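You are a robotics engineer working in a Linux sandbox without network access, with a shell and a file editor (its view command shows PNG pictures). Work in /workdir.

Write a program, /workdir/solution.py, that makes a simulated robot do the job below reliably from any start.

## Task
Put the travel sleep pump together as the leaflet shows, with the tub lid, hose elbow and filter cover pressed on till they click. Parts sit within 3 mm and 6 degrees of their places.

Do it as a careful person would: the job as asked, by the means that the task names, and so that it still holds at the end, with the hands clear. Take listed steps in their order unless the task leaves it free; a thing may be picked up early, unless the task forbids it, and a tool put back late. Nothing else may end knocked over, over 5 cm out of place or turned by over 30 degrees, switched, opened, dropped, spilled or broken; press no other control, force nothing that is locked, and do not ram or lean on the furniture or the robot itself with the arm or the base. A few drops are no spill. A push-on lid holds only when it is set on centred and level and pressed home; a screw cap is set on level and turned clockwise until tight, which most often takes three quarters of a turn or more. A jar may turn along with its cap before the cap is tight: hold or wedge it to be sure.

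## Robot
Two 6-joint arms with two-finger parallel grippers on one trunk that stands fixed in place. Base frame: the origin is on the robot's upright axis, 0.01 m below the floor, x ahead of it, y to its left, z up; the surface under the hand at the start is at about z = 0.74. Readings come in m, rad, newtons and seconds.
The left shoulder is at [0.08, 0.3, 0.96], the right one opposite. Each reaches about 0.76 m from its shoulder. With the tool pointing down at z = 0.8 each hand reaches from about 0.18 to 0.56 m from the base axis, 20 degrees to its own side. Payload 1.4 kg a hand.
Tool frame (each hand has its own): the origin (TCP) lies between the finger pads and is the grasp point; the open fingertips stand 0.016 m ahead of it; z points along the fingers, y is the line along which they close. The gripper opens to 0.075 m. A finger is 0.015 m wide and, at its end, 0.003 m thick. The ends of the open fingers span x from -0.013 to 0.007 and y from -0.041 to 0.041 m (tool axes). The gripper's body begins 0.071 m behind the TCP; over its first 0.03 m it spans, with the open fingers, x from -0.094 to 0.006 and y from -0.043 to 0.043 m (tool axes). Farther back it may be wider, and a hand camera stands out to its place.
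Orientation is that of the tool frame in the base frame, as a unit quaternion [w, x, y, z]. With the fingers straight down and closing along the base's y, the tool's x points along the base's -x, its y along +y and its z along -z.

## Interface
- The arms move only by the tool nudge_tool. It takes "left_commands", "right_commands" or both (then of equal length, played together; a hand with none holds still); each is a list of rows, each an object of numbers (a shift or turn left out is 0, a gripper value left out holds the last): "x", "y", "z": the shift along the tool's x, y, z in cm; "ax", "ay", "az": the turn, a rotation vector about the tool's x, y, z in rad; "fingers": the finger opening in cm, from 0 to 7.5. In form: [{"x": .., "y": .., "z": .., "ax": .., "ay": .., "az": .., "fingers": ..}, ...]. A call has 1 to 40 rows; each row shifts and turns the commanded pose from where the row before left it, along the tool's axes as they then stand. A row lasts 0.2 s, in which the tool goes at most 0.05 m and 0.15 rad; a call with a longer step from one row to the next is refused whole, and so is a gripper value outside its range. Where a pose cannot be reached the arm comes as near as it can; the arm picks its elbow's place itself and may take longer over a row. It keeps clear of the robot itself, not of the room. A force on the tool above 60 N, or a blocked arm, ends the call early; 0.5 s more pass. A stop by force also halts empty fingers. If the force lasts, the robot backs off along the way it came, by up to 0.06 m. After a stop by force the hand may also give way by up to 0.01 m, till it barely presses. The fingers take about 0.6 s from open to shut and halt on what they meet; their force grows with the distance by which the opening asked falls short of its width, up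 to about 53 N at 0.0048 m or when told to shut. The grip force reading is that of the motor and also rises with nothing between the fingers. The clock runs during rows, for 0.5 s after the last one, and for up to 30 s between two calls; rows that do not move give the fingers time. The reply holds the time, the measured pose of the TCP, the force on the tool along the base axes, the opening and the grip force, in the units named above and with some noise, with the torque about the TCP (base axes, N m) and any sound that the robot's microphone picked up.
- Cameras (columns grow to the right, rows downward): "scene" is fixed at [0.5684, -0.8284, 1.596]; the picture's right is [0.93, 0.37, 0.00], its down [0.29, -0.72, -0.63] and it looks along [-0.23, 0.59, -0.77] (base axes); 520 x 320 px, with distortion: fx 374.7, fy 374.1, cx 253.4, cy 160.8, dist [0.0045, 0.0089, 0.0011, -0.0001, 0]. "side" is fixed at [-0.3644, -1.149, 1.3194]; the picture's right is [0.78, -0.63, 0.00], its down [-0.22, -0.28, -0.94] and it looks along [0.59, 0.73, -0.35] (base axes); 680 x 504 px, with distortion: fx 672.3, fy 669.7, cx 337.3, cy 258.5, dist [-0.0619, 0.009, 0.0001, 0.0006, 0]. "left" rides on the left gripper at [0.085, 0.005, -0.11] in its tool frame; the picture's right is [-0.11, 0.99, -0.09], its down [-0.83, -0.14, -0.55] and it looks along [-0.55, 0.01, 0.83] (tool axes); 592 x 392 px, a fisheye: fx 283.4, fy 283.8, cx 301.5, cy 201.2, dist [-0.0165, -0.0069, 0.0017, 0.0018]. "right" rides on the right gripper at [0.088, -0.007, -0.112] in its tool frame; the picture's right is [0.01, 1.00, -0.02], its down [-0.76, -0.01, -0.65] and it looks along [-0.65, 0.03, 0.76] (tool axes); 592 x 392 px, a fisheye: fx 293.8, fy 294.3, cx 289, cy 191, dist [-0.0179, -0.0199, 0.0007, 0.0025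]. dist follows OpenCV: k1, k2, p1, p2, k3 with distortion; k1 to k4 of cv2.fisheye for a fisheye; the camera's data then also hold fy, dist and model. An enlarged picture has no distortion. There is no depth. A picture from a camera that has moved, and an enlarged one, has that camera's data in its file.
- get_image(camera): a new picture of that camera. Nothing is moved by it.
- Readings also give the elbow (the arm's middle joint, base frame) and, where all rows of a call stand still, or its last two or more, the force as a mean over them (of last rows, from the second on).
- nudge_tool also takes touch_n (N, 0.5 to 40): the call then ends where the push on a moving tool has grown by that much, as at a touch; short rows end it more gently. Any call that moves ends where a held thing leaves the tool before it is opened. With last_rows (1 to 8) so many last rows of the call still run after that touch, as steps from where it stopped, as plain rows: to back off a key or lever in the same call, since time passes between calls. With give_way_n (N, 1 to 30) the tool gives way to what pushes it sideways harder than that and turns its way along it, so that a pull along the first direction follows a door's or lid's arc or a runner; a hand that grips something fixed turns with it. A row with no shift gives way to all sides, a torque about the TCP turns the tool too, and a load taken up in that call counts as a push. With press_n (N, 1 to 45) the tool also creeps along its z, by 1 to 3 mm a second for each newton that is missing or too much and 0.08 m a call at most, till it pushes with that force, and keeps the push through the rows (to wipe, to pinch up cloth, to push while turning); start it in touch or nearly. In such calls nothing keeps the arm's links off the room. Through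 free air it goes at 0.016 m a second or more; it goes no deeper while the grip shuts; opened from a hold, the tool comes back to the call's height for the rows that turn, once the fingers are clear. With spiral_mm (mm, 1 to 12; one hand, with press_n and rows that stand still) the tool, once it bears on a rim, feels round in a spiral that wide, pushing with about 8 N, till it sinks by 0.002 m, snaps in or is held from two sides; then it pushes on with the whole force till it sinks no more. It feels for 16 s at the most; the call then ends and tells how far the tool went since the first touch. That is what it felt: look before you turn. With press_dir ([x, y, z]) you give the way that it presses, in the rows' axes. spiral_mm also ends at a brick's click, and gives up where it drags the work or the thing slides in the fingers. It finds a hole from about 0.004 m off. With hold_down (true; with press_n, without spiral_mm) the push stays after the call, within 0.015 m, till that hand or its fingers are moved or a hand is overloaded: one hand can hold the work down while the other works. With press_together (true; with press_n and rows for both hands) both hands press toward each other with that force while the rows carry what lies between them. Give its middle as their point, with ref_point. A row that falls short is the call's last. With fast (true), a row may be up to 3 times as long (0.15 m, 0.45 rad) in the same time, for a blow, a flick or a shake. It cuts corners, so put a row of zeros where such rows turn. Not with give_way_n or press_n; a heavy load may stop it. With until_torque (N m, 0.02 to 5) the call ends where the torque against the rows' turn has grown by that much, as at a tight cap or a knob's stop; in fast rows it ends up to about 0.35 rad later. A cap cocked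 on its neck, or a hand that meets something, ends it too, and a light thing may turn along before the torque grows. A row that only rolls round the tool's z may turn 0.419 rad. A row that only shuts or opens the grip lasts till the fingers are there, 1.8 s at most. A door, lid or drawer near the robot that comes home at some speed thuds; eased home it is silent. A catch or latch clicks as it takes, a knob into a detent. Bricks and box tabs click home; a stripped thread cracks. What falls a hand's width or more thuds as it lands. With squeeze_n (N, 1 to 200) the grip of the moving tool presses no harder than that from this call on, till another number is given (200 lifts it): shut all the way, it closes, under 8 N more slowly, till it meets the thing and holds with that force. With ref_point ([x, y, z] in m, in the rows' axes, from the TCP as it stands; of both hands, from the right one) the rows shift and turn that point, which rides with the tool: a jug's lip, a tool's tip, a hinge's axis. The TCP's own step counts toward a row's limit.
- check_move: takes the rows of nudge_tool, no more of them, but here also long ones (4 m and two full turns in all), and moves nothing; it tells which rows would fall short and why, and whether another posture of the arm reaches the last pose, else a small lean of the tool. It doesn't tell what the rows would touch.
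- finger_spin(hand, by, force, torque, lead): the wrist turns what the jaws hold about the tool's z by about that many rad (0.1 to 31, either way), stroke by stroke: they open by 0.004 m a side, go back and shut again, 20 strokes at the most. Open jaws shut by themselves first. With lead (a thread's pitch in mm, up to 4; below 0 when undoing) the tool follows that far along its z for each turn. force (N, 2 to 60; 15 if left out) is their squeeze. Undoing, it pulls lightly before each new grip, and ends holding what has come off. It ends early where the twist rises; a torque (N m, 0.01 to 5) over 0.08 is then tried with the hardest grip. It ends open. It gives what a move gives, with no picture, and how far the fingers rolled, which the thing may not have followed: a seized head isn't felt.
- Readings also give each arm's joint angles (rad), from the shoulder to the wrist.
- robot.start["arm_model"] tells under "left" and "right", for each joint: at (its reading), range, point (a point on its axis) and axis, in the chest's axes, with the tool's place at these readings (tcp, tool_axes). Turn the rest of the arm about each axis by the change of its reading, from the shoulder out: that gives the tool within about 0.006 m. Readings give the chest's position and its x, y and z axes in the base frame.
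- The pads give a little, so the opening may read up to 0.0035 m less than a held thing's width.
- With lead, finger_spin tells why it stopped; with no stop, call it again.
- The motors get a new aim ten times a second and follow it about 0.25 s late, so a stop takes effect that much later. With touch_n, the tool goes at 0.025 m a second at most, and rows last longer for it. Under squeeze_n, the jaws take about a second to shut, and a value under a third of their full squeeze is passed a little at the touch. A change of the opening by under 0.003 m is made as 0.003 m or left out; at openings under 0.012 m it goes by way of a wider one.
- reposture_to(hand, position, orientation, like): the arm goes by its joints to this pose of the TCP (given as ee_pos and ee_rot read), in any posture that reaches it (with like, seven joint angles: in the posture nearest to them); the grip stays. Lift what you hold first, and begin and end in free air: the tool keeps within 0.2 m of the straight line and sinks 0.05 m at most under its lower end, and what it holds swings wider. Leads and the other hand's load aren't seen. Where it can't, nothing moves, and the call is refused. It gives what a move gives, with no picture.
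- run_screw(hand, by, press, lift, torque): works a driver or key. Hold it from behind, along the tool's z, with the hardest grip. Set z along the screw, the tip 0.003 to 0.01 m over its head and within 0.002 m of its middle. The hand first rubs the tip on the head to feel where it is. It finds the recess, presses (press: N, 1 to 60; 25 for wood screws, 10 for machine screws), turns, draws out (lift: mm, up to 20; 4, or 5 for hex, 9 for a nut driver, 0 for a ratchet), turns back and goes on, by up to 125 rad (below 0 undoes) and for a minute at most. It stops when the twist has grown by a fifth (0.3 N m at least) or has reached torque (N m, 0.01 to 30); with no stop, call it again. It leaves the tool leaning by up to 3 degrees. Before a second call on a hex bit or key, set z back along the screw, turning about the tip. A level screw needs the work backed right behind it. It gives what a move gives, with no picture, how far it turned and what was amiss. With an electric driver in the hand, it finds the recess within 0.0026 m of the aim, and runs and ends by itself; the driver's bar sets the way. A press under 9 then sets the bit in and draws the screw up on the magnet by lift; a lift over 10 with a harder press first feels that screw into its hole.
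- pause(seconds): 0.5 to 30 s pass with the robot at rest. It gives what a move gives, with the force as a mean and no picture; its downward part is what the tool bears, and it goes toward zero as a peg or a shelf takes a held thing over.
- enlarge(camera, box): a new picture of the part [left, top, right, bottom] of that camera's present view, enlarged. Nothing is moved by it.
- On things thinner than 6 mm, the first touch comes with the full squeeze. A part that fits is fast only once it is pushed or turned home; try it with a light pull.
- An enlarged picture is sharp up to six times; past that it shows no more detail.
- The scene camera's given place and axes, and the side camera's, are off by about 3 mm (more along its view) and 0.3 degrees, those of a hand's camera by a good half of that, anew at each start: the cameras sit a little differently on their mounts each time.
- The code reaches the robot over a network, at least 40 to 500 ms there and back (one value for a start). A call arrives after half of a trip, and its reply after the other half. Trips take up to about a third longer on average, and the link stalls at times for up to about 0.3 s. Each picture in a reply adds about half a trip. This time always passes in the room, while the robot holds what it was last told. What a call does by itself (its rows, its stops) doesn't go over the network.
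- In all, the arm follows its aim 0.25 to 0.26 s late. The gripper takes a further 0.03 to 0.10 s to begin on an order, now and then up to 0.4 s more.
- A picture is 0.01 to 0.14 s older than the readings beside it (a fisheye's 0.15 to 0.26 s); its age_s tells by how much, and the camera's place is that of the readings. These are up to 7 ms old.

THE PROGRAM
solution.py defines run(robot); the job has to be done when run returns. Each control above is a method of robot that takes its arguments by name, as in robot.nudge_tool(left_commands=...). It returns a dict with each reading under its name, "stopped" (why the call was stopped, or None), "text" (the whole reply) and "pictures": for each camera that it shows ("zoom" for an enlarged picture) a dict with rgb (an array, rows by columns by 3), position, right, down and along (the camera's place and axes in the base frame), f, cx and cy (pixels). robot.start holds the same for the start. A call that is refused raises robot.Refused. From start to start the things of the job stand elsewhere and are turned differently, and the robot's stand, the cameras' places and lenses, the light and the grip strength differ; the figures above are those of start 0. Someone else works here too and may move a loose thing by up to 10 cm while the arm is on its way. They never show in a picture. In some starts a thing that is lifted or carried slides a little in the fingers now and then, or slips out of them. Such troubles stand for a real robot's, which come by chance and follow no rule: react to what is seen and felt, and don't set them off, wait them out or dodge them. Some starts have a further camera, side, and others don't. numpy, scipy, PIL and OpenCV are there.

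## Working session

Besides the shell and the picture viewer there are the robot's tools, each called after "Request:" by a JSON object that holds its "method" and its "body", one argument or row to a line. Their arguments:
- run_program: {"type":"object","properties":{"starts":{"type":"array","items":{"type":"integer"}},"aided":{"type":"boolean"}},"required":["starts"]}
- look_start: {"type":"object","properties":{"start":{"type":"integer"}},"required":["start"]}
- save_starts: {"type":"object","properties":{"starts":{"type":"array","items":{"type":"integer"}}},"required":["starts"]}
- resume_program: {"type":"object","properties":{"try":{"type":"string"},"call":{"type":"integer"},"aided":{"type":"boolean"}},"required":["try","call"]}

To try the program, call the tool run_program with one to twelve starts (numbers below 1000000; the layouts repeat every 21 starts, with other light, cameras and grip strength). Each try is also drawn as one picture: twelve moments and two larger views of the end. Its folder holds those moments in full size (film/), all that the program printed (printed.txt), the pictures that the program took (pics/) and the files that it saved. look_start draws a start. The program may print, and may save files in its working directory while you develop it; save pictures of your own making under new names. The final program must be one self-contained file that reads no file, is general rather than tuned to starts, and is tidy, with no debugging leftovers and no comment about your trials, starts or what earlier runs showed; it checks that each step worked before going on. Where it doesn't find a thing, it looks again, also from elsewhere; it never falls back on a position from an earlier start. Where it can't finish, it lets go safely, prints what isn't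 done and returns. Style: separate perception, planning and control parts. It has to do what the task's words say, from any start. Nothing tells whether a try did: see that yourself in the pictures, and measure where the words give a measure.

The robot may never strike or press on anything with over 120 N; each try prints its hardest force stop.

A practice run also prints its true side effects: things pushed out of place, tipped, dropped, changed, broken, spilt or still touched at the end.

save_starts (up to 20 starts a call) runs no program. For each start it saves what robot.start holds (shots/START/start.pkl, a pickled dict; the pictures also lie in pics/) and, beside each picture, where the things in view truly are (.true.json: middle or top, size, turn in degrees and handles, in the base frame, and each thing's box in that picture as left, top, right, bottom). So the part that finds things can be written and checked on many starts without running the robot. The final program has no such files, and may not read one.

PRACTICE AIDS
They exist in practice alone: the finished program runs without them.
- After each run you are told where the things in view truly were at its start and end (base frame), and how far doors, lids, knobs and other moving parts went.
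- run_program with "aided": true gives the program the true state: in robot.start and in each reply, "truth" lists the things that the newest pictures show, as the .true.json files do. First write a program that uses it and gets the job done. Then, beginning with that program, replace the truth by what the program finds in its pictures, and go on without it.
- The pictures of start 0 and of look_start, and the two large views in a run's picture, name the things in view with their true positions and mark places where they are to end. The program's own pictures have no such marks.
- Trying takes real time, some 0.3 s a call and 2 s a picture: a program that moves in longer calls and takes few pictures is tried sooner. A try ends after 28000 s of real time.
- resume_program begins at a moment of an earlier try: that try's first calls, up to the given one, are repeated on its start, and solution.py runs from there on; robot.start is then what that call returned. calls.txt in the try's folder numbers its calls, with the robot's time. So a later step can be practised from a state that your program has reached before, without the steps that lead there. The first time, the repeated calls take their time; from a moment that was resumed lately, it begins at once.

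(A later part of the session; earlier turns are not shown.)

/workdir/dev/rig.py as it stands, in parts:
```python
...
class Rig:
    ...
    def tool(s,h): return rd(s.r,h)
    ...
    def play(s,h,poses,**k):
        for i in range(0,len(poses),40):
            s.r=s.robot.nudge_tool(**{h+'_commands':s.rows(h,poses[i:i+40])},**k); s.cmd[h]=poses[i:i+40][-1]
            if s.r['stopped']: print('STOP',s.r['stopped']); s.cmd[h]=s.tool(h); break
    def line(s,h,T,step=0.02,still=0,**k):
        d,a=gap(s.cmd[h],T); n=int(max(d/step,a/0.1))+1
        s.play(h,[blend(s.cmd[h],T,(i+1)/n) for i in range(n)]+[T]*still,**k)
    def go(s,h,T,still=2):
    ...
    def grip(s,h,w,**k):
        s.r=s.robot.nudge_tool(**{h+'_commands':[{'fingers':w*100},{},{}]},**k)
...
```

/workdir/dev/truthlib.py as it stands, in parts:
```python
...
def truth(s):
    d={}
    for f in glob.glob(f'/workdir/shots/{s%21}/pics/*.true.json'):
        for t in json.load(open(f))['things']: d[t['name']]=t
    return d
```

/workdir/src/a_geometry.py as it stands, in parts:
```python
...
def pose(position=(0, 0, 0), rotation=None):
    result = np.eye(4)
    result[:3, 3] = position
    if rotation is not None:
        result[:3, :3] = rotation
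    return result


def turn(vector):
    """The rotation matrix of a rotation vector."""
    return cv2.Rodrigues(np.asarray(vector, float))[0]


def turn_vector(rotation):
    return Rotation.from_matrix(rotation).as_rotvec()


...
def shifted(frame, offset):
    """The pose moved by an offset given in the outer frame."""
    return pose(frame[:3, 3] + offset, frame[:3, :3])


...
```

```bash
cd /workdir && cat dev/models.py dev/calib.py dev/rig.py dev/viz.py dev/truthlib.py dev/mont.py
```

```text
from f_fit import *
FRONT=turn([math.pi/2,0,0]); BACK=turn([-math.pi/2,0,0])
def fin(s):
    p=s.ends.reshape(-1,3); s.middle=(p.min(0)+p.max(0))/2; return s
def pump(p):
    s=Shape()
    s.solid((p['plx'],p['ply']),rounded(0,p['plh'],2,2),(p['plc'],0,0),p['plr'],DARK,0,weight=.6).block((100,66),(0,15))
    bx=-42;top=p['top']
    s.solid((p['bhx'],68),rounded(p['b0'],top,p['bf'],p['bf']),(bx,0,0),p['br'],weight=.7,crease=0)
    s.block((64.5,57),(16,top-1),(bx,0,0)).block((54,67.5),(16,top-1),(bx,0,0)).block((61,64),(16,top),(bx,0,0))
    s.mark((p['lx'],p['ly']),(p['lcx'],p['lcy'],p['lz']),tone=DARK).mark((p['lix'],p['liy']),(p['lcx'],p['lcy'],p['lz']),tone=BRIGHT)
    k=(p['kx'],p['ky'],0)
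    s.solid((p['kr'],)*2,chamfered(top,p['kh'],0,p['kc']),k,p['kr'],DARK,crease=0).post(p['kr'],(top,p['kh']),k)
    h=(p['hx'],p['hy'],0)
    s.solid((p['hhx'],p['hhy']),chamfered(top,p['hz']),h,tone=DARK,crease=.3).block((p['hhx'],p['hhy']),(top,93),h)
    b=(p['wx'],0,0)
    s.solid((p['whx'],p['why']),chamfered(p['w0'],p['wh']),b,crease=.7).walls((p['whx'],p['why']),(p['wix'],p['wiy']),(14,p['wih']),b)
    s.mark((p['wix'],p['wiy']),(b[0],0,p['wih']),tone=DARK,weight=.7)
    s.mark((p['dr'],)*2,(p['dx'],0,p['dz']),p['dr'],BRIGHT)
    for i in range(-6,7,2): s.mark((p['vw'],p['vh']),(p['vx']+i*p['vp'],-68.1,p['vz']),tone=DARK,weight=.4,axes=FRONT)
    return fin(s)
PUMP=dict(plx=105,ply=68,plc=-2,plh=16,b0=16,w0=16,plr=14,top=82,bhx=65,bf=4,br=14,lx=28,ly=17,lcx=-70.3,lcy=-35,lz=82.2,lix=25.2,liy=14.1,kx=-10,ky=-35,kr=14,kh=89,kc=1.5,
 hx=-45.3,hy=32,hhx=25.6,hhy=14.4,hz=94,whx=37.8,why=64.8,wx=66.3,wh=40.5,wix=29.6,wiy=56.6,wih=37.5,dr=25,dx=66.3,dz=16.3,vw=1,vh=9,vx=-42.8,vp=6,vz=35)
def tub(p):
    s=Shape()
    s.solid((29,56),chamfered(p['z0'],60),crease=.8)
    s.mark((29-p['w'],56-p['w']),(0,0,60))
    s.mark((29-p['w'],56-p['w']),(0,0,p['fz']),weight=.4)
    s.walls((29,56),(26.5,53.5),(0,60))
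    for y,a in((-p['ly'],FRONT),(p['ly'],BACK)): s.mark((p['lw'],p['lh']),(0,y,p['lz']),tone=DARK,axes=a)
    return fin(s)
TUB=dict(z0=1,w=2.5,fz=3,lw=18,lh=.5,lz=48,ly=56.1)
def lid(p):
    s=Shape()
    s.solid((29,56),rounded(p['z0'],p['z1'],p['f'],p['f']),radius=p['r'],tone=DARK,crease=0).block((28,55),(p['z0'],p['z1']))
    s.solid((p['so'],)*2,chamfered(p['z1'],30),radius=p['so'],crease=.8).post(p['so'],(p['z1'],28))
    s.mark((p['si'],)*2,(0,0,p['sz']),p['si'],DARK)
    return fin(s)
LID=dict(z0=6,z1=16,f=2,r=5,so=15,si=12,sz=28.5)
def seal(p):
    s=Shape()
    s.solid((29,56),rounded(p['z0'],9,p['f'],p['f']),radius=1,crease=0).walls((29,56),(p['ix'],p['iy']),(p['z0'],9)).walls((26,53),(p['ix'],p['iy']),(0,8))
    s.mark((p['ix'],p['iy']),(0,0,p['iz']),weight=.8).mark((p['ix'],p['iy']),(0,0,p['bz']),weight=.8)
    return fin(s)
SEAL=dict(z0=5,f=1,ix=22,iy=49,iz=8.5,bz=.5)
def baffle(p): return fin(Shape().solid((p['hx'],p['hy']),chamfered(0,51,p['c'],p['c2']),crease=.4))
BAFFLE=dict(hx=25.6,hy=1.75,c=.6,c2=.6)
def pleated(p):
    s=Shape().solid((22,p['hy']),chamfered(0,p['h'],p['c'],p['c2']),crease=.4)
    for y,a in((-3,FRONT),(3,BACK)):
        for i in(-4.5,-1.5,1.5,4.5): s.mark((p['w'],p['l']),(i*p['p'],y,15),tone=DARK,axes=a,weight=.4)
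    return fin(s)
PLEATED=dict(hy=3,h=30,c=.8,c2=.8,w=.5,l=12,p=4)
def coarse(p): return fin(Shape().solid((22,p['hy']),chamfered(0,p['h'],p['c'],p['c2']),crease=.4))
COARSE=dict(hy=5.5,h=30,c=1,c2=1)
def cover(p):
    s=Shape().solid((29,p['hy']),rounded(0,p['h'],p['f'],p['f']),radius=p['f'],tone=DARK,crease=0)
    for i in range(-4,5): s.mark((p['w'],p['l']),(i*p['p'],0,p['h']),tone=DARK,weight=.4)
    return fin(s)
COVER=dict(hy=18,h=34,f=1,w=1.2,l=11,p=5)
def elbow(p):
    s=Shape()
    s.solid((p['r0'],)*2,chamfered(0,p['z1'],p['c0']),radius=p['r0'],crease=.3).post(p['r0'],(1,p['z1']))
    s.solid((13.5,)*2,chamfered(p['z1'],p['h'],p['c1'],p['c2']),radius=13.5,crease=.4).post(13.5,(p['z1']+1,43))
    a=(0,0,p['sz'])
    s.solid((p['sr'],)*2,chamfered(0,p['sl'],0,p['sc']),a,p['sr'],crease=.3,axes=BACK).post(p['sr'],(0,33),a,BACK)
    s.mark((p['hr'],)*2,(0,p['sl'],p['sz']),p['hr'],DARK,axes=BACK)
    return fin(s)
ELBOW=dict(r0=11,z1=14,c0=1.5,h=46,c1=1,c2=4,sz=32,sr=11,sl=34,sc=1,hr=9)
M={'travel sleep pump':(pump,PUMP),'water tub':(tub,TUB),'tub lid':(lid,LID),'tub seal':(seal,SEAL),'baffle':(baffle,BAFFLE),'pleated filter':(pleated,PLEATED),'coarse filter':(coarse,COARSE),'filter cover':(cover,COVER),'hose elbow':(elbow,ELBOW)}
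import sys; sys.path.insert(0,'/workdir/dev')
from rig import *
from models import *
from viz import *
from truthlib import truth
def fingers(tool,op):
    B=[]
    for sg in(1,-1):
        pl=np.array([[1,0,0,.012],[0,0,1,.02],[0,-sg,0,-op/2+.003],[*unit([-.087,0,.081]),0],[*unit([0,sg,.3]),0],[0,0,-1,.12]])
        pl[3,3]=pl[3,:3]@[-.016,0,.018]; pl[4,3]=pl[4,:3]@[0,sg*(op/2+.007),.016]; B.append(pl)
    B.append(box_planes((-.1,-.06,-.2),(.006,.06,-.068)))
    return carry_planes(tool,np.array(B))
def shiftsearch(pic,body,blocks,R=0.035):
    best=None
    z=np.median(Contour(pic,body,blocks,100).zoom)
    (gx,gy),fl=pic.slopes(1.0)
    a=(gx*gx).sum(2);b=(gy*gy).sum(2);c=(gx*gy).sum(2);n=a+b+4*fl**2
    F=cv2.GaussianBlur(np.dstack([(a-b)/n,2*c/n]),(0,0),z*.8*MM); r=int(R*z)
    F=cv2.copyMakeBorder(F,r,r,r,r,cv2.BORDER_CONSTANT); d=unit(body.pivot()-pic.pose[:3,3])
    for ang in np.arange(-6,7,2)*DEG:
        bb=body.moved(np.r_[0,0,0,d*ang]); C=Contour(pic,bb,blocks,400)
        T=np.zeros((*pic.rgb.shape[:2],2),np.float32); n=C.normals; px=C.pixels.round().astype(int)
        T[px[:,1],px[:,0]]=np.c_[n[:,0]**2-n[:,1]**2,2*n[:,0]*n[:,1]]*C.weights[:,None]
        S=cv2.matchTemplate(F,T,cv2.TM_CCORR); _,v,_,loc=cv2.minMaxLoc(S)
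        if best is None or v>best[0]:
            depth=apply(inverse(pic.pose),bb.pivot())[2]
            d2=unit(bb.pivot()+pic.pose[:3,:2]@((np.array(loc)-r)/pic.focal*depth)-pic.pose[:3,3])
            best=v,bb.at(small_motion(np.r_[0,0,0,np.cross(d,d2)],pic.pose[:3,3])@bb.pose)
    return best[1]
def adjust(build,p,V,iters=(4,3,2,1.5,1,1,1),fixed=()):
    keys=[k for k in p if k not in fixed]; p=dict(p)
    for reach in iters:
        sh=build(p); D=[(build({**p,k:p[k]+.01}).ends-sh.ends)/.01 for k in keys]
        nk=len(keys); H=np.zeros((nk+6*len(V),)*2); g=np.zeros(len(H)); sup=[]
        for i,v in enumerate(V):
            v[1]=Body(sh,v[1].scale,v[1].pose); b=v[1]
            e=Evidence([v],b.pivot(),reach*MM,1500); c=e.contours[0]
            mis,mat,w=e._matches(np.zeros(6),reach*MM/3 if reach>1 else 0); mat=mat*e.strengths; shs=mat/(mat.sum(-1,keepdims=True)+.15)
            J=np.zeros((len(w),len(H))); J[:,nk+6*i:nk+6*i+6]=e.rates
            for j,d in enumerate(D):
                dp=(d[c.edges,1]*(1-c.shares[:,None])+d[c.edges,0]*c.shares[:,None])*b.scale@b.pose[:3,:3].T; J[:,j]=(dp*c.pulls).sum(1)
            W=e.weights/w**2*.1; H+=(J.T*(shs.sum(1)*W))@J; g+=((shs*mis).sum(1)*W)@J; sup.append(e.support(np.zeros(6),.3*MM))
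        H+=np.diag([1.]*nk+[1e4,1e4,1e4,100,100,100]*len(V)); x=np.linalg.solve(H,g)
        for j,k in enumerate(keys): p[k]=max(p[k]+x[j],.11) if p[k]>0 else p[k]+x[j]
        for i,v in enumerate(V): v[1]=v[1].moved(x[nk+6*i:nk+6*i+6])
    sd=np.sqrt(np.diag(np.linalg.inv(H)))
    print(np.round(sup,2),' '.join(f'{k}={p[k]:.2f}' + (f'(±{sd[j]:.1f})' if sd[j]>.2 else '') for j,k in enumerate(keys)))
    return p
if __name__=='__main__':
  for name in sys.argv[1:]:
    name=[n for n in M if name in n][0]; build,p=M[name]; V=[]
    for f,st,sc in(('006_start0',0,1.0349),('007_start19',19,.9399)):
        t=truth(st)[name]
        for l in pickle.load(open(f'/workdir/runs/{f}/log.pkl','rb')):
            if l['tag']!=name and not(name.startswith('travel') and l['tag']=='bay'): continue
            pic=Picture(l['pic']); sh=build(p); bl=fingers(l['tool']['right'],.075) if l['cam']=='right' else NB
            Rs=[turn([0,0,t['yaw']*DEG])]
            if 'elbow' in name: Rs=[turn([0,0,(t['yaw']+a)*DEG])@turn([0,sg*90*DEG,0])@turn([0,0,-sg*10*DEG]) for a in range(0,360,90) for sg in(1,-1)]
            fs=[Fit([(pic,shiftsearch(pic,Body(sh,sc,pose(t['centre']-R@sh.middle*sc,R)),bl),bl)],spread(.003,3*DEG)) for R in Rs]
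            V.append([pic,max(fs,key=lambda f:f.support).body,bl])
    for rep in range(3):
        p=adjust(build,p,V,(4,3,2,1.5,1,1) if rep==0 else (2,1.5,1,1,1))
        for v in V: v[1]=Fit([v],spread(.003,3*DEG),count=500).body
    p=adjust(build,p,V,(1,1,1))
    pickle.dump((p,[(v[0].__dict__.update(_slopes={}) or v[0],v[1].scale,v[1].pose,v[2]) for v in V]),open(f'/workdir/dev/cal_{name.split()[-1] if "filter" not in name.split()[-1] else name.split()[0]}.pkl','wb'))
    mont([draw(v[0],[v[1]],v[2])[:592,:592] for v in V[::max(1,len(V)//6)][:6]],3,'/workdir/view/a.png',.85)
import sys,pickle,time
sys.path.insert(0,'/workdir/src')
from c_camera import *
np.set_printoptions(precision=4,suppress=True,linewidth=200)
def rd(r,h):
    w,x,y,z=r[h+'_ee_rot']; return pose(r[h+'_ee_pos'],Rotation.from_quat([x,y,z,w]).as_matrix())
class Rig:
    def __init__(s,robot):
        s.robot=robot; s.r=robot.start; st=robot.start
        s.k={h:Kinematics(st['arm_model'][h],np.array(st['chest position'])) for h in('left','right')}
        s.cmd={h:rd(st,h) for h in s.k}
        s.cam={c:Picture(p) for c,p in st['pictures'].items()}
        s.mount={h:inverse(rd(st,h))@s.cam[h].pose for h in s.k}
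        s.log=[]
        s.truth={t['name']:t for t in st.get('truth',[])}
    def tool(s,h): return rd(s.r,h)
    def rows(s,h,poses):
        rows=[];c=s.cmd[h]
        for p in poses:
            d=inverse(c)@p; rv=turn_vector(d[:3,:3])
            rows.append(dict(zip(('x','y','z','ax','ay','az'),map(float,[*d[:3,3]*100,*rv])))); c=p
        return rows
    def play(s,h,poses,**k):
        for i in range(0,len(poses),40):
            s.r=s.robot.nudge_tool(**{h+'_commands':s.rows(h,poses[i:i+40])},**k); s.cmd[h]=poses[i:i+40][-1]
            if s.r['stopped']: print('STOP',s.r['stopped']); s.cmd[h]=s.tool(h); break
    def line(s,h,T,step=0.02,still=0,**k):
        d,a=gap(s.cmd[h],T); n=int(max(d/step,a/0.1))+1
        s.play(h,[blend(s.cmd[h],T,(i+1)/n) for i in range(n)]+[T]*still,**k)
    def go(s,h,T,still=2):
        k=s.k[h]; a=k.solve(s.cmd[h])[0]; b,m=k.solve(T); assert m>0,m
        n=1
        while True:
            P=list(k.forward(np.linspace(a,b,n+1)))
            g=np.array([gap(P[i],P[i+1]) for i in range(n)]).max(0)
            if g[0]<0.045 and g[1]<0.14: break
            n+=1
        s.play(h,P[1:]+[T]*still)
    def grip(s,h,w,**k):
        s.r=s.robot.nudge_tool(**{h+'_commands':[{'fingers':w*100},{},{}]},**k)
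    def zoom(s,c,centre,rad,tag=None):
        cam=s.cam[c]
        if c in s.k: cam.pose=s.tool(c)@s.mount[c]
        d=unit(np.array(centre)-cam.pose[:3,3]); a=unit(np.cross(cam.pose[:3,1],d)); b=np.cross(d,a)
        px=cam.project(np.array(centre)+rad*np.array([a,-a,b,-b]))
        box=[*np.clip(px.min(0),0,cam.size),*np.clip(px.max(0),0,cam.size)]
        try: r=s.robot.enlarge(camera=c,box=[float(v) for v in box])
        except s.robot.Refused as e: print('refused',e); return
        p=r['pictures']['zoom']
        s.log.append(dict(tag=tag,cam=c,pic=p,tool={h:s.tool(h) for h in s.k},open={h:s.r[h+'_opening'] for h in s.k},truth=r.get('truth')))
        for t in r.get('truth') or []: s.truth[t['name']]=t
        return p
    def save(s,n='log.pkl'): pickle.dump(s.log,open(n,'wb'))
    def viewposes(s,h,target,dist,n,zmin,seed=0):
        rng=np.random.default_rng(seed); k=s.k[h]; m=s.mount[h]
        N=4000
        R=(Rotation.from_rotvec(rng.normal(0,.45,(N,3))*[1,1,0])*Rotation.from_rotvec(rng.uniform(-3,3,(N,1))*UP)).as_matrix()@np.diag([-1,1,-1.])
        loc=apply(m,unit([0,-0.32,1])*dist)
        T=np.tile(np.eye(4),(N,1,1));T[:,:3,:3]=R;T[:,:3,3]=target-R@loc
        pts=np.array([[0,.04,.016],[0,-.04,.016],[-.094,.05,-.07],[-.094,-.05,-.07],[.11,0,-.09]])
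        W=np.einsum('nij,kj->nki',R,pts)+T[:,None,:3,3]
        ok=(k.solve(T)[1]>0.1)&(W[...,2].min(1)>zmin)&(W[...,0].min(1)>0.22)&(W[...,0].max(1)<0.6)
        T=T[ok]; d=unit(target-(T@m)[:,:3,3]); idx=[np.argmin(d[:,2])]
        while len(idx)<n: idx.append(np.argmin((d@d[idx].T).max(1)))
        T=T[idx]; return T[np.argsort(k.solve(T)[0][:,5])]
import sys; sys.path.insert(0,'/workdir/src')
from f_fit import *
from mont import mont
NB=np.zeros((0,6,4))
def draw(pic,bodies,blocks=NB,n=900,txt=None,gamma=.7):
    im=np.ascontiguousarray((255*(pic.rgb[...,::-1]/255.)**gamma).astype(np.uint8))
    for b,col in zip(bodies,itertools.cycle([(0,0,255),(0,255,0),(255,0,255),(0,255,255),(255,128,0)])):
        c=Contour(pic,b,np.vstack([blocks]+[o.blocks() for o in bodies if o is not b]),n)
        for p in c.pixels: cv2.circle(im,(int(p[0]*16),int(p[1]*16)),10,col,-1,cv2.LINE_AA,4)
    if txt: cv2.putText(im,txt,(5,22),0,.7,(0,255,255),2)
    return im
import json,glob
def truth(s):
    d={}
    for f in glob.glob(f'/workdir/shots/{s%21}/pics/*.true.json'):
        for t in json.load(open(f))['things']: d[t['name']]=t
    return d
import sys,cv2,numpy as np
def mont(ims,cols,out=None,scale=1):
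    ims=[cv2.imread(i) if isinstance(i,str) else i for i in ims]
    h=max(i.shape[0] for i in ims);w=max(i.shape[1] for i in ims)
    ims=[cv2.copyMakeBorder(i,0,h-i.shape[0],0,w-i.shape[1],cv2.BORDER_CONSTANT) for i in ims]
    while len(ims)%cols: ims.append(ims[0]*0)
    m=np.vstack([np.hstack(ims[i:i+cols]) for i in range(0,len(ims),cols)])
    if scale!=1:m=cv2.resize(m,None,fx=scale,fy=scale,interpolation=cv2.INTER_CUBIC if scale>1 else cv2.INTER_AREA)
    if out: cv2.imwrite(out,m)
    return m
if __name__=='__main__':
    mont(sys.argv[4:],int(sys.argv[2]),sys.argv[1],float(sys.argv[3]))
```

```bash
cd /workdir && cat src/a_geometry.py src/b_arm.py src/c_camera.py dev/kin2.py dev/kin3.py dev/calfinger.py; ls runs; cat shots/0/pics/*scene*.true.json | head -60
```

```text
import itertools
import math

import cv2
import numpy as np
from scipy import ndimage, optimize
from scipy.spatial.transform import Rotation

# ======================================================================================
# Geometry: poses are 4 x 4 matrices, lengths are metres.
# ======================================================================================

MM = 0.001
DEG = math.pi / 180
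UP = np.array([0.0, 0.0, 1.0])


def pose(position=(0, 0, 0), rotation=None):
    result = np.eye(4)
    result[:3, 3] = position
    if rotation is not None:
        result[:3, :3] = rotation
    return result


def turn(vector):
    """The rotation matrix of a rotation vector."""
    return cv2.Rodrigues(np.asarray(vector, float))[0]


def turn_vector(rotation):
    return Rotation.from_matrix(rotation).as_rotvec()


def level_pose(position, heading):
    return pose(position, turn([0, 0, heading]))


def heading_of(frame):
    return math.atan2(frame[1, 0], frame[0, 0])


def inverse(frame):
    rotation = frame[:3, :3].T
    return pose(-rotation @ frame[:3, 3], rotation)


def apply(frame, points):
    return np.asarray(points) @ frame[:3, :3].T + frame[:3, 3]


def shifted(frame, offset):
    """The pose moved by an offset given in the outer frame."""
    return pose(frame[:3, 3] + offset, frame[:3, :3])


def gap(first, second):
    """Distance and angle between two poses."""
    return (float(np.linalg.norm(first[:3, 3] - second[:3, 3])),
            float(np.linalg.norm(turn_vector(first[:3, :3].T @ second[:3, :3]))))


def blend(first, second, share):
    rotation = first[:3, :3] @ turn(share * turn_vector(first[:3, :3].T @ second[:3, :3]))
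    return pose(first[:3, 3] + share * (second[:3, 3] - first[:3, 3]), rotation)


def unit(vectors):
    vectors = np.asarray(vectors, float)
    return vectors / np.maximum(np.linalg.norm(vectors, axis=-1, keepdims=True), 1e-12)


def wrap(angle):
    return (angle + math.pi) % (2 * math.pi) - math.pi
from a_geometry import *  # build: drop


class Kinematics:
    """Closed-form kinematics of one arm: a swivel, three pitch joints, a wrist swing and a roll.

    Postures are held as (swivel, shoulder, elbow, pitch, swing, roll). Swivel is the azimuth of
    the arm's plane, and swing and roll are zero with the tool square to that plane."""

    def __init__(self, model, chest):
        used = [0, 1, 3, 4, 5, 6]
        at, limits = np.array(model["at"])[used], np.array(model["range"])[used]
        points, axes = np.array(model["point"])[used] + chest, np.array(model["axis"])[used]
        tool = pose(np.array(model["tcp"]) + chest, np.array(model["tool_axes"]).T)
        outward = np.cross(axes[1], UP)
        wrist = points[5] + axes[5] * np.dot(points[4] - points[5], axes[5])
        links = np.diff([points[1], points[2], points[3], wrist], axis=0)
        self.foot = np.array([*points[0, :2], points[1, 2]])
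        self.shoulder_offset = np.dot(points[1] - points[0], outward)
        self.lengths = np.linalg.norm(links, axis=1)
        self.zeros = wrap(np.arctan2(links @ outward, links[:, 2]) - np.cumsum(at[1:4]))
        self.wrist = apply(inverse(tool), wrist)
        self.signs = np.sign([axes[0, 2], 1, 1, 1, np.dot(axes[4], np.cross(links[2], axes[1])),
                              np.dot(axes[5], tool[:3, 2])])
        self.origin = np.array([0, 0, 0, 0, math.pi / 2, 0])
        self.limits = np.sort((limits - self.origin[:, None]) * self.signs[:, None], axis=1)

    def posture(self, readings):
        return (np.delete(readings, 2) - self.origin) * self.signs

    def skeleton(self, postures):
        """Shoulder, elbow, pitch joint and wrist centre: (..., 4, 3)."""
        postures = np.asarray(postures)
        angles = np.cumsum(postures[..., 1:4], axis=-1) + self.zeros
        lead = np.zeros(angles.shape[:-1] + (1,))
        out = self.shoulder_offset + np.concatenate([lead, np.cumsum(self.lengths * np.sin(angles), -1)], -1)
        rise = np.concatenate([lead, np.cumsum(self.lengths * np.cos(angles), -1)], -1)
        swivel = postures[..., :1]
        return self.foot + np.stack([out * np.cos(swivel), out * np.sin(swivel), rise], axis=-1)

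    def forward(self, postures):
        postures = np.asarray(postures)
        flat = postures.reshape(-1, 6)
        lean = flat[:, 1:4].sum(axis=1) + self.zeros[2]
        rotation = (Rotation.from_euler("ZYX", np.stack([flat[:, 0], lean, -flat[:, 4]], axis=1))
                    * Rotation.from_rotvec(flat[:, 5:] * UP)).as_matrix()
        tools = np.tile(np.eye(4), (len(flat), 1, 1))
        tools[:, :3, :3] = rotation
        tools[:, :3, 3] = self.skeleton(flat)[:, 3] - rotation @ self.wrist
        return tools.reshape(postures.shape[:-1] + (4, 4))

    def solve(self, tools):
        """Postures for tool poses, and how far (rad) each stays from the nearest joint limit."""
        tools = np.asarray(tools)
        along, across = tools[..., :3, 2], tools[..., :3, 0]
        wrist = tools[..., :3, 3] + tools[..., :3, :3] @ self.wrist - self.foot
        swivel = np.arctan2(wrist[..., 1], wrist[..., 0])
        outward = np.stack([np.cos(swivel), np.sin(swivel), 0 * swivel], axis=-1)
        side = np.cross(UP, outward)
        swing = np.arcsin(np.clip((along * side).sum(-1), -1, 1))
        lean = np.arctan2((along * outward).sum(-1), along[..., 2]) % (2 * math.pi)
        square = outward * np.cos(lean)[..., None] - UP * np.sin(lean)[..., None]
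        roll = np.arctan2((np.cross(square, across) * along).sum(-1), (square * across).sum(-1))
        upper, fore, last = self.lengths
        out = np.hypot(wrist[..., 0], wrist[..., 1]) - self.shoulder_offset - last * np.sin(lean)
        rise = wrist[..., 2] - last * np.cos(lean)
        cosine = (out ** 2 + rise ** 2 - upper ** 2 - fore ** 2) / (2 * upper * fore)
        bend = np.arccos(np.clip(cosine, -1, 1))
        first = np.arctan2(out, rise) - np.arctan2(fore * np.sin(bend), upper + fore * np.cos(bend))
        sums = np.stack([first, first + bend, lean], axis=-1) - self.zeros
        pitches = np.diff(sums, axis=-1, prepend=0)
        postures = np.concatenate([swivel[..., None], pitches, swing[..., None], roll[..., None]], axis=-1)
        margin = np.minimum(postures - self.limits[:, 0], self.limits[:, 1] - postures).min(axis=-1)
        return postures, np.minimum(margin, np.where(cosine < 1, bend, 1 - cosine) - LEAST_BEND)


LEAST_BEND = 0.2
from b_arm import *  # build: drop


class Picture:
    """An image together with the camera that took it."""

    def __init__(self, data):
        axes = np.column_stack([data["right"], data["down"], data["along"]])
        self.pose = pose(data["position"], Rotation.from_matrix(axes).as_matrix())
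        self.rgb = np.ascontiguousarray(data["rgb"])
        self.size = np.array(self.rgb.shape[1::-1])
        self.focal = np.array([data["f"], data.get("fy", data["f"])])
        self.centre = np.array([data["cx"], data["cy"]])
        self.lens = data.get("model")
        self.distortion = np.array(data.get("dist", ()), float)
        self._slopes = {}

    def pixels(self, local):
        """Where points, given in the camera's own frame, show."""
        flat = local[..., :2] / np.maximum(local[..., 2:], 1e-4)
        if self.lens == "fisheye":
            radius = np.maximum(np.linalg.norm(flat, axis=-1, keepdims=True), 1e-9)
            angle = np.arctan(radius)
            flat = flat * angle * np.polyval([*self.distortion[::-1], 1], angle ** 2) / radius
        elif len(self.distortion):
            square = np.minimum((flat ** 2).sum(axis=-1, keepdims=True), 1.5)
            flat = flat * np.polyval([*self.distortion[1::-1], 1], square)
        return flat * self.focal + self.centre

    def project(self, points):
        return self.pixels(apply(inverse(self.pose), points))

    def slopes(self, grain):
        """Colour gradients along x and y for details of about `grain` pixels, and their noise level."""
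        level = int(np.clip(round(math.log2(max(grain, 0.5)) + 0.2), 0, 4))
        if level not in self._slopes:
            blur = 0.8 * 2 ** level
            tones = np.log(cv2.GaussianBlur(self.rgb.astype(np.float32), (0, 0), blur) + 60)
            tones = cv2.transform(tones, OPPONENT_COLOURS)
            slopes = [cv2.Scharr(tones, cv2.CV_32F, 1 - axis, axis, scale=blur / 13) for axis in (0, 1)]
            noise = float(np.median(np.linalg.norm(slopes[0][::4, ::4], axis=2)))
            self._slopes[level] = slopes, 0.008 + 1.2 * noise
        return self._slopes[level]


OPPONENT_COLOURS = np.array([[0.33, 0.34, 0.33], [0.7, 0, -0.7], [-0.4, 0.8, -0.4]], np.float32)
import sys,copy; sys.path.insert(0,'/workdir/dev')
from calib import *
out=pickle.load(open('dev/kin.pkl','rb'))
def axes(k,q):
    S=k.skeleton(q); T=k.forward(q); side=np.array([-np.sin(q[0]),np.cos(q[0]),0])
    a5=-np.cross(side,unit(S[3]-S[2]))
    return np.array([UP,side,side,side,a5,T[:3,2]]),np.array([k.foot,S[0],S[1],S[2],S[3],S[3]]),S,T
def torque(k,q):
    A,Pn,S,T=axes(k,q)
    ms=[(1,1.47,(S[0]+S[1])/2),(2,.98,(S[1]+S[2])/2),(3,.47,S[3]*.8+S[2]*.2-A[4]*.05),(4,.4,apply(T,[-.044,0,-.16])),(5,.6,apply(T,[-.042,0,-.09]))]
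    return np.array([sum(np.dot(np.cross(c-Pn[j],[0,0,-9.8*m]),A[j]) for i,m,c in ms if i>=j) for j in range(6)])
groups=dict(off=(6,.04),mount=(6,[.002]*3+[.003]*3),comp=(6,[.001,.005,.005,.02,.02,.02]),back=(6,.01),base=(6,[.002]*3+[.01]*3),length=(3,.003),scale=(6,.02),tool=(6,[.003]*3+[.02]*3),sin=(12,.01))
def run(O,k,P,use,verbose=False):
    Q=[k.solve(o['tool'])[0] for o in O]; tq=[torque(k,q) for q in Q]
    sd=np.concatenate([np.broadcast_to(groups[u][1],groups[u][0]) for u in use])
    def errs(x):
        p={u:np.zeros(g[0]) for u,g in groups.items()}; i=0
        for u in use: p[u]=(x*sd)[i:i+groups[u][0]]; i+=groups[u][0]
        kk=copy.copy(k); kk.lengths=k.lengths+p['length']
        q=np.array(Q);t=np.array(tq)
        T=small_motion(p['base'],k.foot)@kk.forward(q+p['off']+p['comp']*t+p['back']*np.tanh(t/.1)+p['scale']*(q-q.mean(0))+p['sin'][:6]*np.sin(q)+p['sin'][6:]*np.cos(q))@small_motion(p['tool'],k.wrist)
        E=[]
        for o,t in zip(O,T):
            B=t@inverse(o['tool'])@o['cam']@small_motion(p['mount'],np.zeros(3))@o['rel']
            E.append(np.r_[apply(B,[0,0,.05])-apply(P,[0,0,.05]),turn_vector(B[:3,:3]@P[:3,:3].T)])
        return np.array(E),p
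    r=optimize.least_squares(lambda x:np.r_[(errs(x)[0]/([.001]*3+[.003]*3)).ravel(),x],np.zeros(len(sd)))
    E,p=errs(r.x)
    if verbose: print({u:np.round(p[u]*1e3,1).tolist() for u in use})
    return '%.2fmm %.2f°'%(np.sqrt((E[:,:3]**2).sum(1).mean())*1e3,np.sqrt((E[:,3:]**2).sum(1).mean())/DEG)
if __name__=='__main__':
  for use in (['off'],['off','mount'],['off','mount','comp'],['off','mount','comp','base'],['off','mount','comp','base','back'],['off','mount','comp','base','scale'],['off','mount','comp','base','tool'],['off','mount','comp','base','length'],['off','mount','comp','base','back','scale','tool','length','sin']):
    R=[]
    for st,(P,O) in out.items():
        d=pickle.load(open(f'shots/{st}/start.pkl','rb'))
        for h in('left','right'):
            k=Kinematics(d['arm_model'][h],np.array(d['chest position']))
            R.append(run([o for o in O if o['h']==h],k,P,use,use[-1]=='back'))
    print(use,R)
from kin2 import *
groups['base']=(6,[.015]*3+[.01]*3); groups['shift']=(0,0)
for bs,use in (([.015]*3+[1e-5]*3,['off','base']),([.015]*3+[1e-5]*3,['off','mount','base']),([.015]*3+[1e-5]*3,['off','mount','comp','base']),([.015]*3+[.01]*3,['off','mount','comp','base']),([.015]*3+[1e-5]*3,['off','mount','comp','base','back']),([.015]*3+[.01]*3,['off','mount','comp','base','back','scale','tool','length','sin'])):
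    R=[];groups['base']=(6,bs)
    for st,(P,O) in out.items():
        d=pickle.load(open(f'shots/{st}/start.pkl','rb'))
        for h in('left','right'):
            k=Kinematics(d['arm_model'][h],np.array(d['chest position']))
            R.append(run([o for o in O if o['h']==h],k,P,use,use[-1]=='back'))
    print(bs[-1],use,R)
import sys; sys.path.insert(0,'/workdir/dev')
from calib import *
# average the pictures rectified on the plane of the inner faces (y=+-opening/2)
acc={}
x,z=np.meshgrid(np.arange(-40,25,1/8),np.arange(-30,25,1/8))
for s in (105,106,107,108,110,111,113,116):
    for l in pickle.load(open(f'runs/009_start{s}/log.pkl','rb')):
        if l['tag']!='self' or l['open'][l['cam']]<.07: continue
        h=l['cam'];pic=Picture(l['pic'])
        for sg in(1,-1):
            uv=pic.project(apply(l['tool'][h],np.stack([x*MM,0*x+sg*l['open'][h]/2,z*MM],-1))).astype(np.float32)
            im=cv2.remap(pic.rgb.mean(2).astype(np.float32),uv[...,0],uv[...,1],cv2.INTER_LINEAR)
            acc.setdefault(sg,[]).append(np.clip(im/im[200,300]*70,0,255))
def grid(im):
    im=cv2.cvtColor(im.astype(np.uint8),cv2.COLOR_GRAY2BGR)
    for t in range(-40,30,5):
        cv2.line(im,((t+40)*8,0),((t+40)*8,999),(0,0,255) if t==0 else (0,200,0));cv2.putText(im,str(t),((t+40)*8,12),0,.4,(0,0,255))
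        cv2.line(im,(0,(t+30)*8),(999,(t+30)*8),(0,0,255) if t==0 else (0,200,0));cv2.putText(im,str(t),(0,(t+30)*8),0,.4,(0,0,255))
    return im
L=pickle.load(open('runs/009_start106/log.pkl','rb'))
mont([grid(np.median(acc[1]+acc[-1],0)),grid(acc[1][3]),(255*(L[1]['pic']['rgb'][50:490,30:560]/255.)**.5).astype(np.uint8)],3,'view/a.png')
003_start5
004_start1000
005_start0
006_start0
006_start19
007_start19
008_start10
008_start12
008_start3
009_start105
009_start106
009_start107
009_start108
009_start110
009_start111
009_start113
009_start116
{"time_s": 0.0, "things": [{"name": "travel sleep pump", "centre": [0.428, -0.25, 0.788], "size": [0.221, 0.141, 0.097], "yaw": -9.0, "tilt": 0, "foot_top_z": [0.74, 0.837], "box": [238, 145, 331, 230]}, {"name": "water tub", "centre": [0.469, -0.509, 0.779], "size": [0.06, 0.116, 0.062], "yaw": -32.0, "tilt": 0, "foot_top_z": [0.748, 0.81], "box": [235, 249, 294, 309]}, {"name": "baffle", "centre": [0.397, -0.495, 0.774], "size": [0.053, 0.004, 0.053], "yaw": 50.0, "tilt": 0, "foot_top_z": [0.748, 0.801], "box": [227, 252, 248, 273]}, {"name": "tub seal", "centre": [0.3, -0.438, 0.759], "size": [0.06, 0.116, 0.009], "yaw": -58.0, "tilt": 4, "foot_top_z": [0.752, 0.767], "box": [188, 217, 236, 246]}, {"name": "pleated filter", "centre": [0.411, -0.012, 0.763], "size": [0.046, 0.006, 0.031], "yaw": -159.0, "tilt": 0, "foot_top_z": [0.748, 0.779], "box": [296, 125, 311, 134]}, {"name": "coarse filter", "centre": [0.42, -0.068, 0.763], "size": [0.046, 0.011, 0.031], "yaw": 100.0, "tilt": 0, "foot_top_z": [0.748, 0.779], "box": [298, 134, 305, 152]}, {"name": "tub lid", "centre": [0.353, -0.582, 0.776], "size": [0.06, 0.116, 0.031], "yaw": -97.0, "tilt": 0, "foot_top_z": [0.76, 0.791], "box": [176, 268, 234, 315]}, {"name": "hose elbow",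 "centre": [0.449, 0.039, 0.761], "size": [0.028, 0.049, 0.048], "yaw": -45.0, "tilt": 90, "foot_top_z": [0.745, 0.777], "box": [310, 115, 329, 129]}, {"name": "filter cover", "centre": [0.581, 0.037, 0.766], "size": [0.06, 0.037, 0.035], "yaw": -10.0, "tilt": 0, "foot_top_z": [0.748, 0.783], "box": [349, 123, 374, 144]}, {"name": "parts board", "centre": [0.325, -0.503, 0.751], "size": [0.207, 0.269, 0.023], "yaw": -129.0, "tilt": 0, "foot_top_z": [0.74, 0.762], "box": [151, 203, 262, 327]}]}
```

View /workdir/start0/pics/000_scene.png

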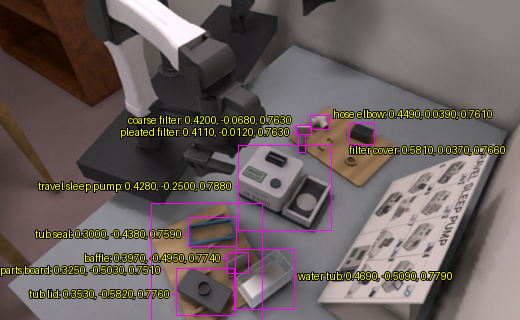

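View /workdir/start0/pics/000_side.png

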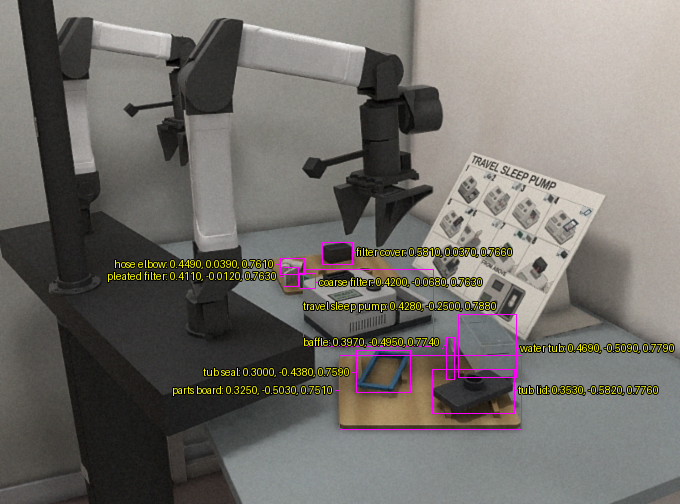

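View /workdir/start0/pics/000_right.png

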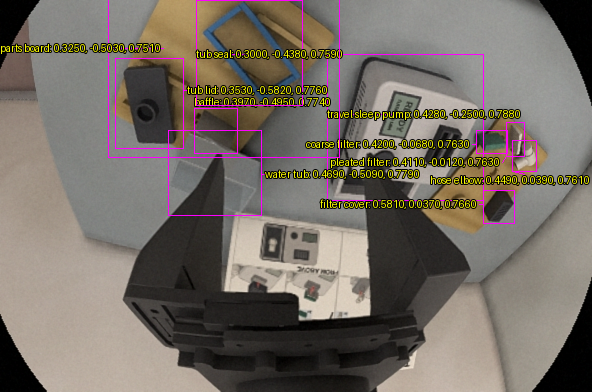

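```bash
cd /workdir && cat dev/tbl.py && OPENBLAS_NUM_THREADS=1 python - <<'E'
import sys; sys.path.insert(0,'dev')
from truthlib import truth
N=['travel sleep pump','water tub','baffle','tub seal','tub lid','hose elbow','pleated filter','coarse filter','filter cover']
print('   '+''.join(f'{n[-14:]:>17}' for n in N))
for s in range(21):
    t=truth(s)
    print(f'{s:2d} '+''.join((f"{t[n]['centre'][0]*100:4.0f},{t[n]['centre'][1]*100:3.0f},{t[n]['yaw']:4.0f},{t[n]['tilt']:2.0f}|" if n in t else ' '*16+'|') for n in N))
E
```

```text
import json,glob,pickle
T={}
for s in range(40):
    d={}
    for f in glob.glob(f'shots/{s}/pics/*.true.json'):
        for t in json.load(open(f))['things']: d[t['name']]=t
    T[s]=d
names=sorted({n for d in T.values() for n in d})
for n in names:
    print(n)
    for s in list(range(23)):
        t=T[s].get(n)
        if t: print('  ',s,t['centre'],t['size'],t['yaw'],t['tilt'],t['foot_top_z'], {k:v for k,v in t.items() if k not in('name','centre','size','yaw','tilt','foot_top_z','box')} or '')
      vel sleep pump        water tub           baffle         tub seal          tub lid       hose elbow   pleated filter    coarse filter     filter cover
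 0   43,-25,  -9, 0|  47,-51, -32, 0|  40,-50,  50, 0|  30,-44, -58, 4|  35,-58, -97, 0|  45,  4, -45,90|  41, -1,-159, 0|  42, -7, 100, 0|  58,  4, -10, 0|
 1   52, -4, -77, 0|  46,-40,  -2, 7|  56,-22, -65, 0|  46,-24, -75, 0|  60,-30, -75, 0|  55, 21,  89,90|  49, 27,-120, 0|  48, 20, -78, 0|  46, 29, 158,11|
 2   43,  4, 163, 0|  42,-36,  92, 0|  60,-25, -30, 0|  48,-22, -81, 0|  59,-32, -74, 0|  46, 36,  88,90|  45, 24,-123, 0|  62, 28, 160, 0|  59, 36, 110, 0|
 3   43, -4, 176, 0|  41, 20,  93, 0|  60, 25,  -8, 0|  51, 29,  68, 0|  59, 16,  70, 0|  65,-37, -30,90|  50,-34, -13, 0|  60,-25,  94, 0|  49,-24,-101, 0|
 4   44, -2, 126, 0|  42, 18, 166, 0|  57, 33, -27, 0|  44, 32,  92, 0|  59, 26, 101, 0|  57,-26,  75,90|  44,-32,  19, 0|  65, 32, -97, 0|  48,-23, 131, 0|
 5   45, 10,  88, 0|  70, 34,-176, 0|  53, 31, 144, 0|  64, 24,  78, 0|  57, 38,  69, 0|  54,-32, -59,90|  54,-19, -33, 0|  42,-33,-164, 0|  42,-28, -75, 0|
 6   47,  8,-156, 0|  53,-28, -95, 0|  65,-15, -58, 0|  55,-19,  91, 0|  68,-25,  -4, 4|  43, 47, 107,90|  42, 32, 135, 0|  38, 33, -71, 0|  60, 31,  88, 0|
 7   54,-11, -32, 0|  38,-46, -65, 0|  57,-38,-160, 0|  44,-36,  36, 1|  55,-50, -70, 0|  67, 11, -75,90|  47, 10,-176, 0|  63, 20,-121, 0|  44, 18, -10, 0|
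 8   52, -5,   3, 0|  45, 15, -78, 0|  55, 31, 113, 0|  44, 30, -78, 0|  58, 24, 102, 0|  59, 16,  22,90|  49,-32, 131, 0|  65,-30, 147, 0|  66,-21, -59, 0|
 9   49,  8,-100, 0|  46,-34,  69,10|  50, 29,  41, 0|  62, 28, -90, 0|  50, 38, 127, 0|  67,-24,  79,90|  62,-13,  20, 0|  62, 20, 144,90|  55,-25,  29, 0|
10   45, -1, 140, 0|  36,-36, 105, 6|  50, 15, 101, 0|  63, 12,  74, 0|  53, 24, -61, 1|  62,-24,  21,90|  56,-24, -90, 0|  39,-28, -67, 0|  45,-33, -42, 0|
11   57,  8, -47, 0|  44,-29, -99, 0|  51,-10,  97, 0|  40,-19, 147, 0|  56,-20, -39, 0|  42, 31,  43,90|  42, 22, -58, 0|  47, 44, -17, 0|  62, 32,  67, 8|
12   50,  2, 163, 0|  59,-25,  31, 0|  52,-28, 104, 0|  41,-30, -88, 0|  53,-38,-126, 0|  71, 24,  77,90|  51, 25, -60, 0|  58, 22, -88, 0|  48, 33, 145, 0|
13   48, 11, -39, 0|  50,-24,-174, 0|  59, -9, -28, 0|  49,-13, -74, 0|  62,-17, -60, 0|  53, 40, -62,90|  37, 36,  83, 0|  42, 34, -95, 0|  36, 44,  61, 0|
14   44,-20,  -9, 0|  35,-52, 103, 0|  57,-41, 124, 0|  41,-40,  67, 0|  51,-54,  39, 0|  67, 12, 143,90|  44,  4,  46, 0|  54,  5,  27, 0|  58, 15, -42, 0|
15   54, -0, -42, 0|  51,-35, -59, 0|  65,-21,  58, 0|  54,-23,-134, 0|  67,-29, -80, 0|  56, 37,  79,90|  46, 25, -44, 0|  49, 28,  45, 0|  43, 36, 132, 0|
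16   51, -8,  -7, 0|  60, 25, 122, 0|  43, 14, -58, 0|  58, 14,  95, 0|  45, 23,  95, 0|  51,-28,-144,90|  66,-26,-134, 0|  53,-41,-129, 0|  63,-38, -25, 0|
17   50, -9,  61, 0|  39,-41, 130, 0|  59,-34, -22, 0|  46,-34,  45, 0|  55,-45,-143, 0|  70, 26,  88,74|  53, 15,  62, 0|  71,  3,  84, 0|  54, 22,-123, 0|
18   50,-13,  46, 0|  38,-48, 115, 0|  56,-38,-112, 0|  43,-36,  69, 0|  53,-47,-107, 3|  63, 16,  -9,90|  43, 17, -55, 0|  55, 10,  56, 0|  50, 26,-116, 0|
19   53,-13,  78, 0|  47,  7,  93, 0|  65, 18, -10, 0|  49, 18, 108, 0|  64, 10, -78, 0|  50,-34, -37,90|  42,-43, 123, 0|  57,-38,-178, 0|  43,-32,  10, 0|
20   42,  1, 165, 0|  40,-38, -25, 0|  63,-35, -59, 0|  53,-27,  93, 0|  59,-42,-117, 0|  68, 14, -87,90|  46, 18,-142, 0|  56, 20,  30, 0|  48, 30,  67, 0|
```

```bash
cd /workdir && cat > solution.py <<'E'
import sys; sys.path.insert(0,'/workdir/dev')
from rig import *
def run(robot):
    g=Rig(robot); h='left'
    D=np.diag([-1,1,-1.])
    def rep(tag,T=None):
        T=g.cmd[h] if T is None else T
        t=g.tool(h); print(tag,'t%.1f'%g.r['clock'],np.round((t[:3,3]-T[:3,3])*1e3,1),np.round(turn_vector(t[:3,:3]@T[:3,:3].T)/DEG,1),g.r[h+'_wrist_force'])
    g.grip(h,0.0)
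    for tilt,p in((0,(.42,.33)),(35,(.62,.33))):
        T=pose((*p,.82),turn([0,-tilt*DEG,0])@D); g.go(h,T); rep('go')
        for i in range(3): g.play(h,[T]*3); rep(' still3')
        for i in range(2): g.play(h,[T]*10); rep(' still10')
        for d in([1,0,0],[0,1,0],[-2,0,0],[0,-2,0]):
            T=shifted(T,np.array(d)*MM); g.play(h,[T]); rep(' step'+str(d))
        for i in range(4):
            T=shifted(T,[0,0,-.005]); g.line(h,T,step=.002); rep(' down5')
        g.line(h,shifted(T,[0,0,-.07]),step=.004,touch_n=6); rep('touch',T); T=g.tool(h); print(g.r['text'][:300])
        for i in range(4):
            g.line(h,shifted(T,[0,0,-.003*(i+1)]),step=.002); rep(' deeper',T)
        g.play(h,[g.cmd[h]]*10); rep(' wait',T)
        g.line(h,shifted(T,[0,0,.005]),step=.004); rep('up',T)
        for n in(10,25,45):
            g.play(h,[g.cmd[h]]*10,press_n=n,press_dir=[float(v) for v in T[:3,:3].T@-UP]); rep('press%d'%n,T)
        print(g.r['text'])
        g.cmd[h]=g.tool(h)
        g.line(h,shifted(T,[0,0,.05]),still=3); rep('up')
E
```

```text
(no output)
```

Request:
{"method": "run_program", "body": {
  "starts": [0]
}}

```text
start 0: the program ran to its end; ended at 78 s after 51 calls; force stops 1, the hardest at 61 N; side effects: none; picture: runs/010_start0/film.png
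truly, at the start (base frame, m): travel sleep pump middle [0.428, -0.25, 0.788], turned -9.0 degrees; water tub middle [0.469, -0.509, 0.779], turned -32.0 degrees; baffle middle [0.397, -0.495, 0.774], turned 50.0 degrees; tub seal middle [0.3, -0.438, 0.759], turned -58.0 degrees; pleated filter middle [0.411, -0.012, 0.763], turned -159.0 degrees; coarse filter middle [0.42, -0.068, 0.763], turned 100.0 degrees; tub lid middle [0.353, -0.582, 0.776], turned -97.0 degrees; hose elbow middle [0.449, 0.039, 0.761], turned -45.0 degrees; filter cover middle [0.581, 0.037, 0.766], turned -10.0 degrees; parts board middle [0.325, -0.503, 0.751], turned -129.0 degrees
truly, at the end (base frame, m): travel sleep pump middle [0.428, -0.25, 0.788], turned -9.0 degrees; water tub middle [0.469, -0.509, 0.779], turned -32.0 degrees; baffle middle [0.397, -0.495, 0.774], turned 50.0 degrees; tub seal middle [0.3, -0.438, 0.759], turned -58.0 degrees; pleated filter middle [0.411, -0.012, 0.763], turned -159.0 degrees; coarse filter middle [0.42, -0.068, 0.763], turned 100.0 degrees; tub lid middle [0.353, -0.582, 0.776], turned -97.0 degrees; hose elbow middle [0.449, 0.039, 0.761], turned -45.0 degrees; filter cover middle [0.581, 0.037, 0.766], turned -10.0 degrees; parts board middle [0.325, -0.503, 0.751], turned -129.0 degrees; parts board middle [0.535, -0.005, 0.749], turned -113.0 degrees
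3.6]
 down5 t59.6 [  5.2  -6.5 -13.4] [-0.2 -2.4 -1.7] [-8.6, -4.3, 4.3]
STOP stopped in row 6 (left hand): the force on the tool changed by as much as was asked; the commanded pose now lies on the row's line, as far along as the tool got
touch t61.4 [  7.   -8.2 -30. ] [-0.3 -2.4 -2.6] [1.9, 0.3, -1.9]
clock: 61.4
left_ee_pos: [0.626, 0.3208, 0.77]
left_ee_rot: [0.321, 0.021, 0.947, -0.009]
left_wrist_force: [1.9, 0.3, -1.9]
left_moment: [-0.03, -0.03, -0.04]
left_opening: 0.0
left_grasp_force: 38.1
left_joint angles: [-0.049, 0.96, 0.0, 1.365, 0.168, 1.51, -0.073]
left_elbow: [0.296, 0.3119, 1.11
 deeper t62.3 [-0.2  0.  -0.9] [ 0.   0.1 -0. ] [-3.0, -1.1, 0.1]
 deeper t63.3 [-1.1 -0.3 -2.7] [ 0.   0.1 -0. ] [-3.4, -0.1, 2.7]
 deeper t64.3 [-0.6  0.1 -6.5] [ 0.   0.1 -0. ] [-5.2, -0.9, 2.0]
 deeper t65.3 [ 0.1  0.  -8.4] [-0.1  0.  -0.1] [-0.5, -0.6, 1.2]
 wait t67.9 [-0.2 -0.3 -8.7] [-0.1  0.1 -0. ] [0.2, -0.3, 1.1]
up t69.5 [-0.3 -0.2  4.4] [ 0.   0.1 -0. ] [0.0, -0.5, -3.5]
press10 t72.0 [ -0.3  -0.4 -23.3] [ 0.   0.3 -0.1] [-14.8, -0.7, 16.0]
press25 t74.6 [ -0.7   0.  -24.8] [-0.1  0.4 -0.1] [-18.3, -1.2, 26.5]
STOP stopped in row 5 (left hand): the force on the tool passed its limit at 61 N (the readings are from after the stop); the commanded pose is now the measured one
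press45 t76.2 [  0.   -0.9 -23.4] [ 0.   0.8 -0.4] [-12.9, -1.3, 17.1]
clock: 76.2
left_ee_pos: [0.626, 0.3199, 0.7466]
left_ee_rot: [0.314, 0.024, 0.949, -0.01]
left_wrist_force: [-12.9, -1.3, 17.1]
left_mean force: [-27.89, -0.81, 37.59]
left_moment: [0.28, -0.15, 0.05]
left_opening: 0.0
left_grasp_force: 0.5
left_joint angles: [-0.047, 1.016, 0.0, 1.351, 0.138, 1.508, -0.077]
left_elbow: [0.3042, 0.3121, 1.099]
right_ee_pos: [0.29, -0.3867, 0.9924]
right_ee_rot: [-0.004, -0.002, 1.0, 0.0]
right_wrist_force: [-0.3, 0.4, 0.4]
right_mean force: [0.12, -0.02, 0.14]
right_moment: [-0.02, 0.01, 0.0]
right_opening: 0.075
right_grasp_force: 0.1
right_joint angles: [-0.304, 0.065, 0.0, 1.71, 1.374, 1.574, -0.309]
right_elbow: [0.0949, -0.311, 1.223]
left joints allow a turn about the tool's z of: [1.92, -2.094]
chest position: [-0.0006, -0.0002, 0.9601]
chest axes: [[1.0, 0.0, 0.0005], [0.0, 1.0, 0.0002], [-0.0005, -0.0002, 1.0]]
stops so far: 1, the hardest at 61 N
stopped in row 5 (left hand): the force on the tool passed its limit at 61 N (the readings are from after the stop); the commanded pose is now the measured one
up t78.2 [ -1.    0.1 -12.8] [ 0.2  0.6 -0.1] [4.9, -0.2, -0.6]
```

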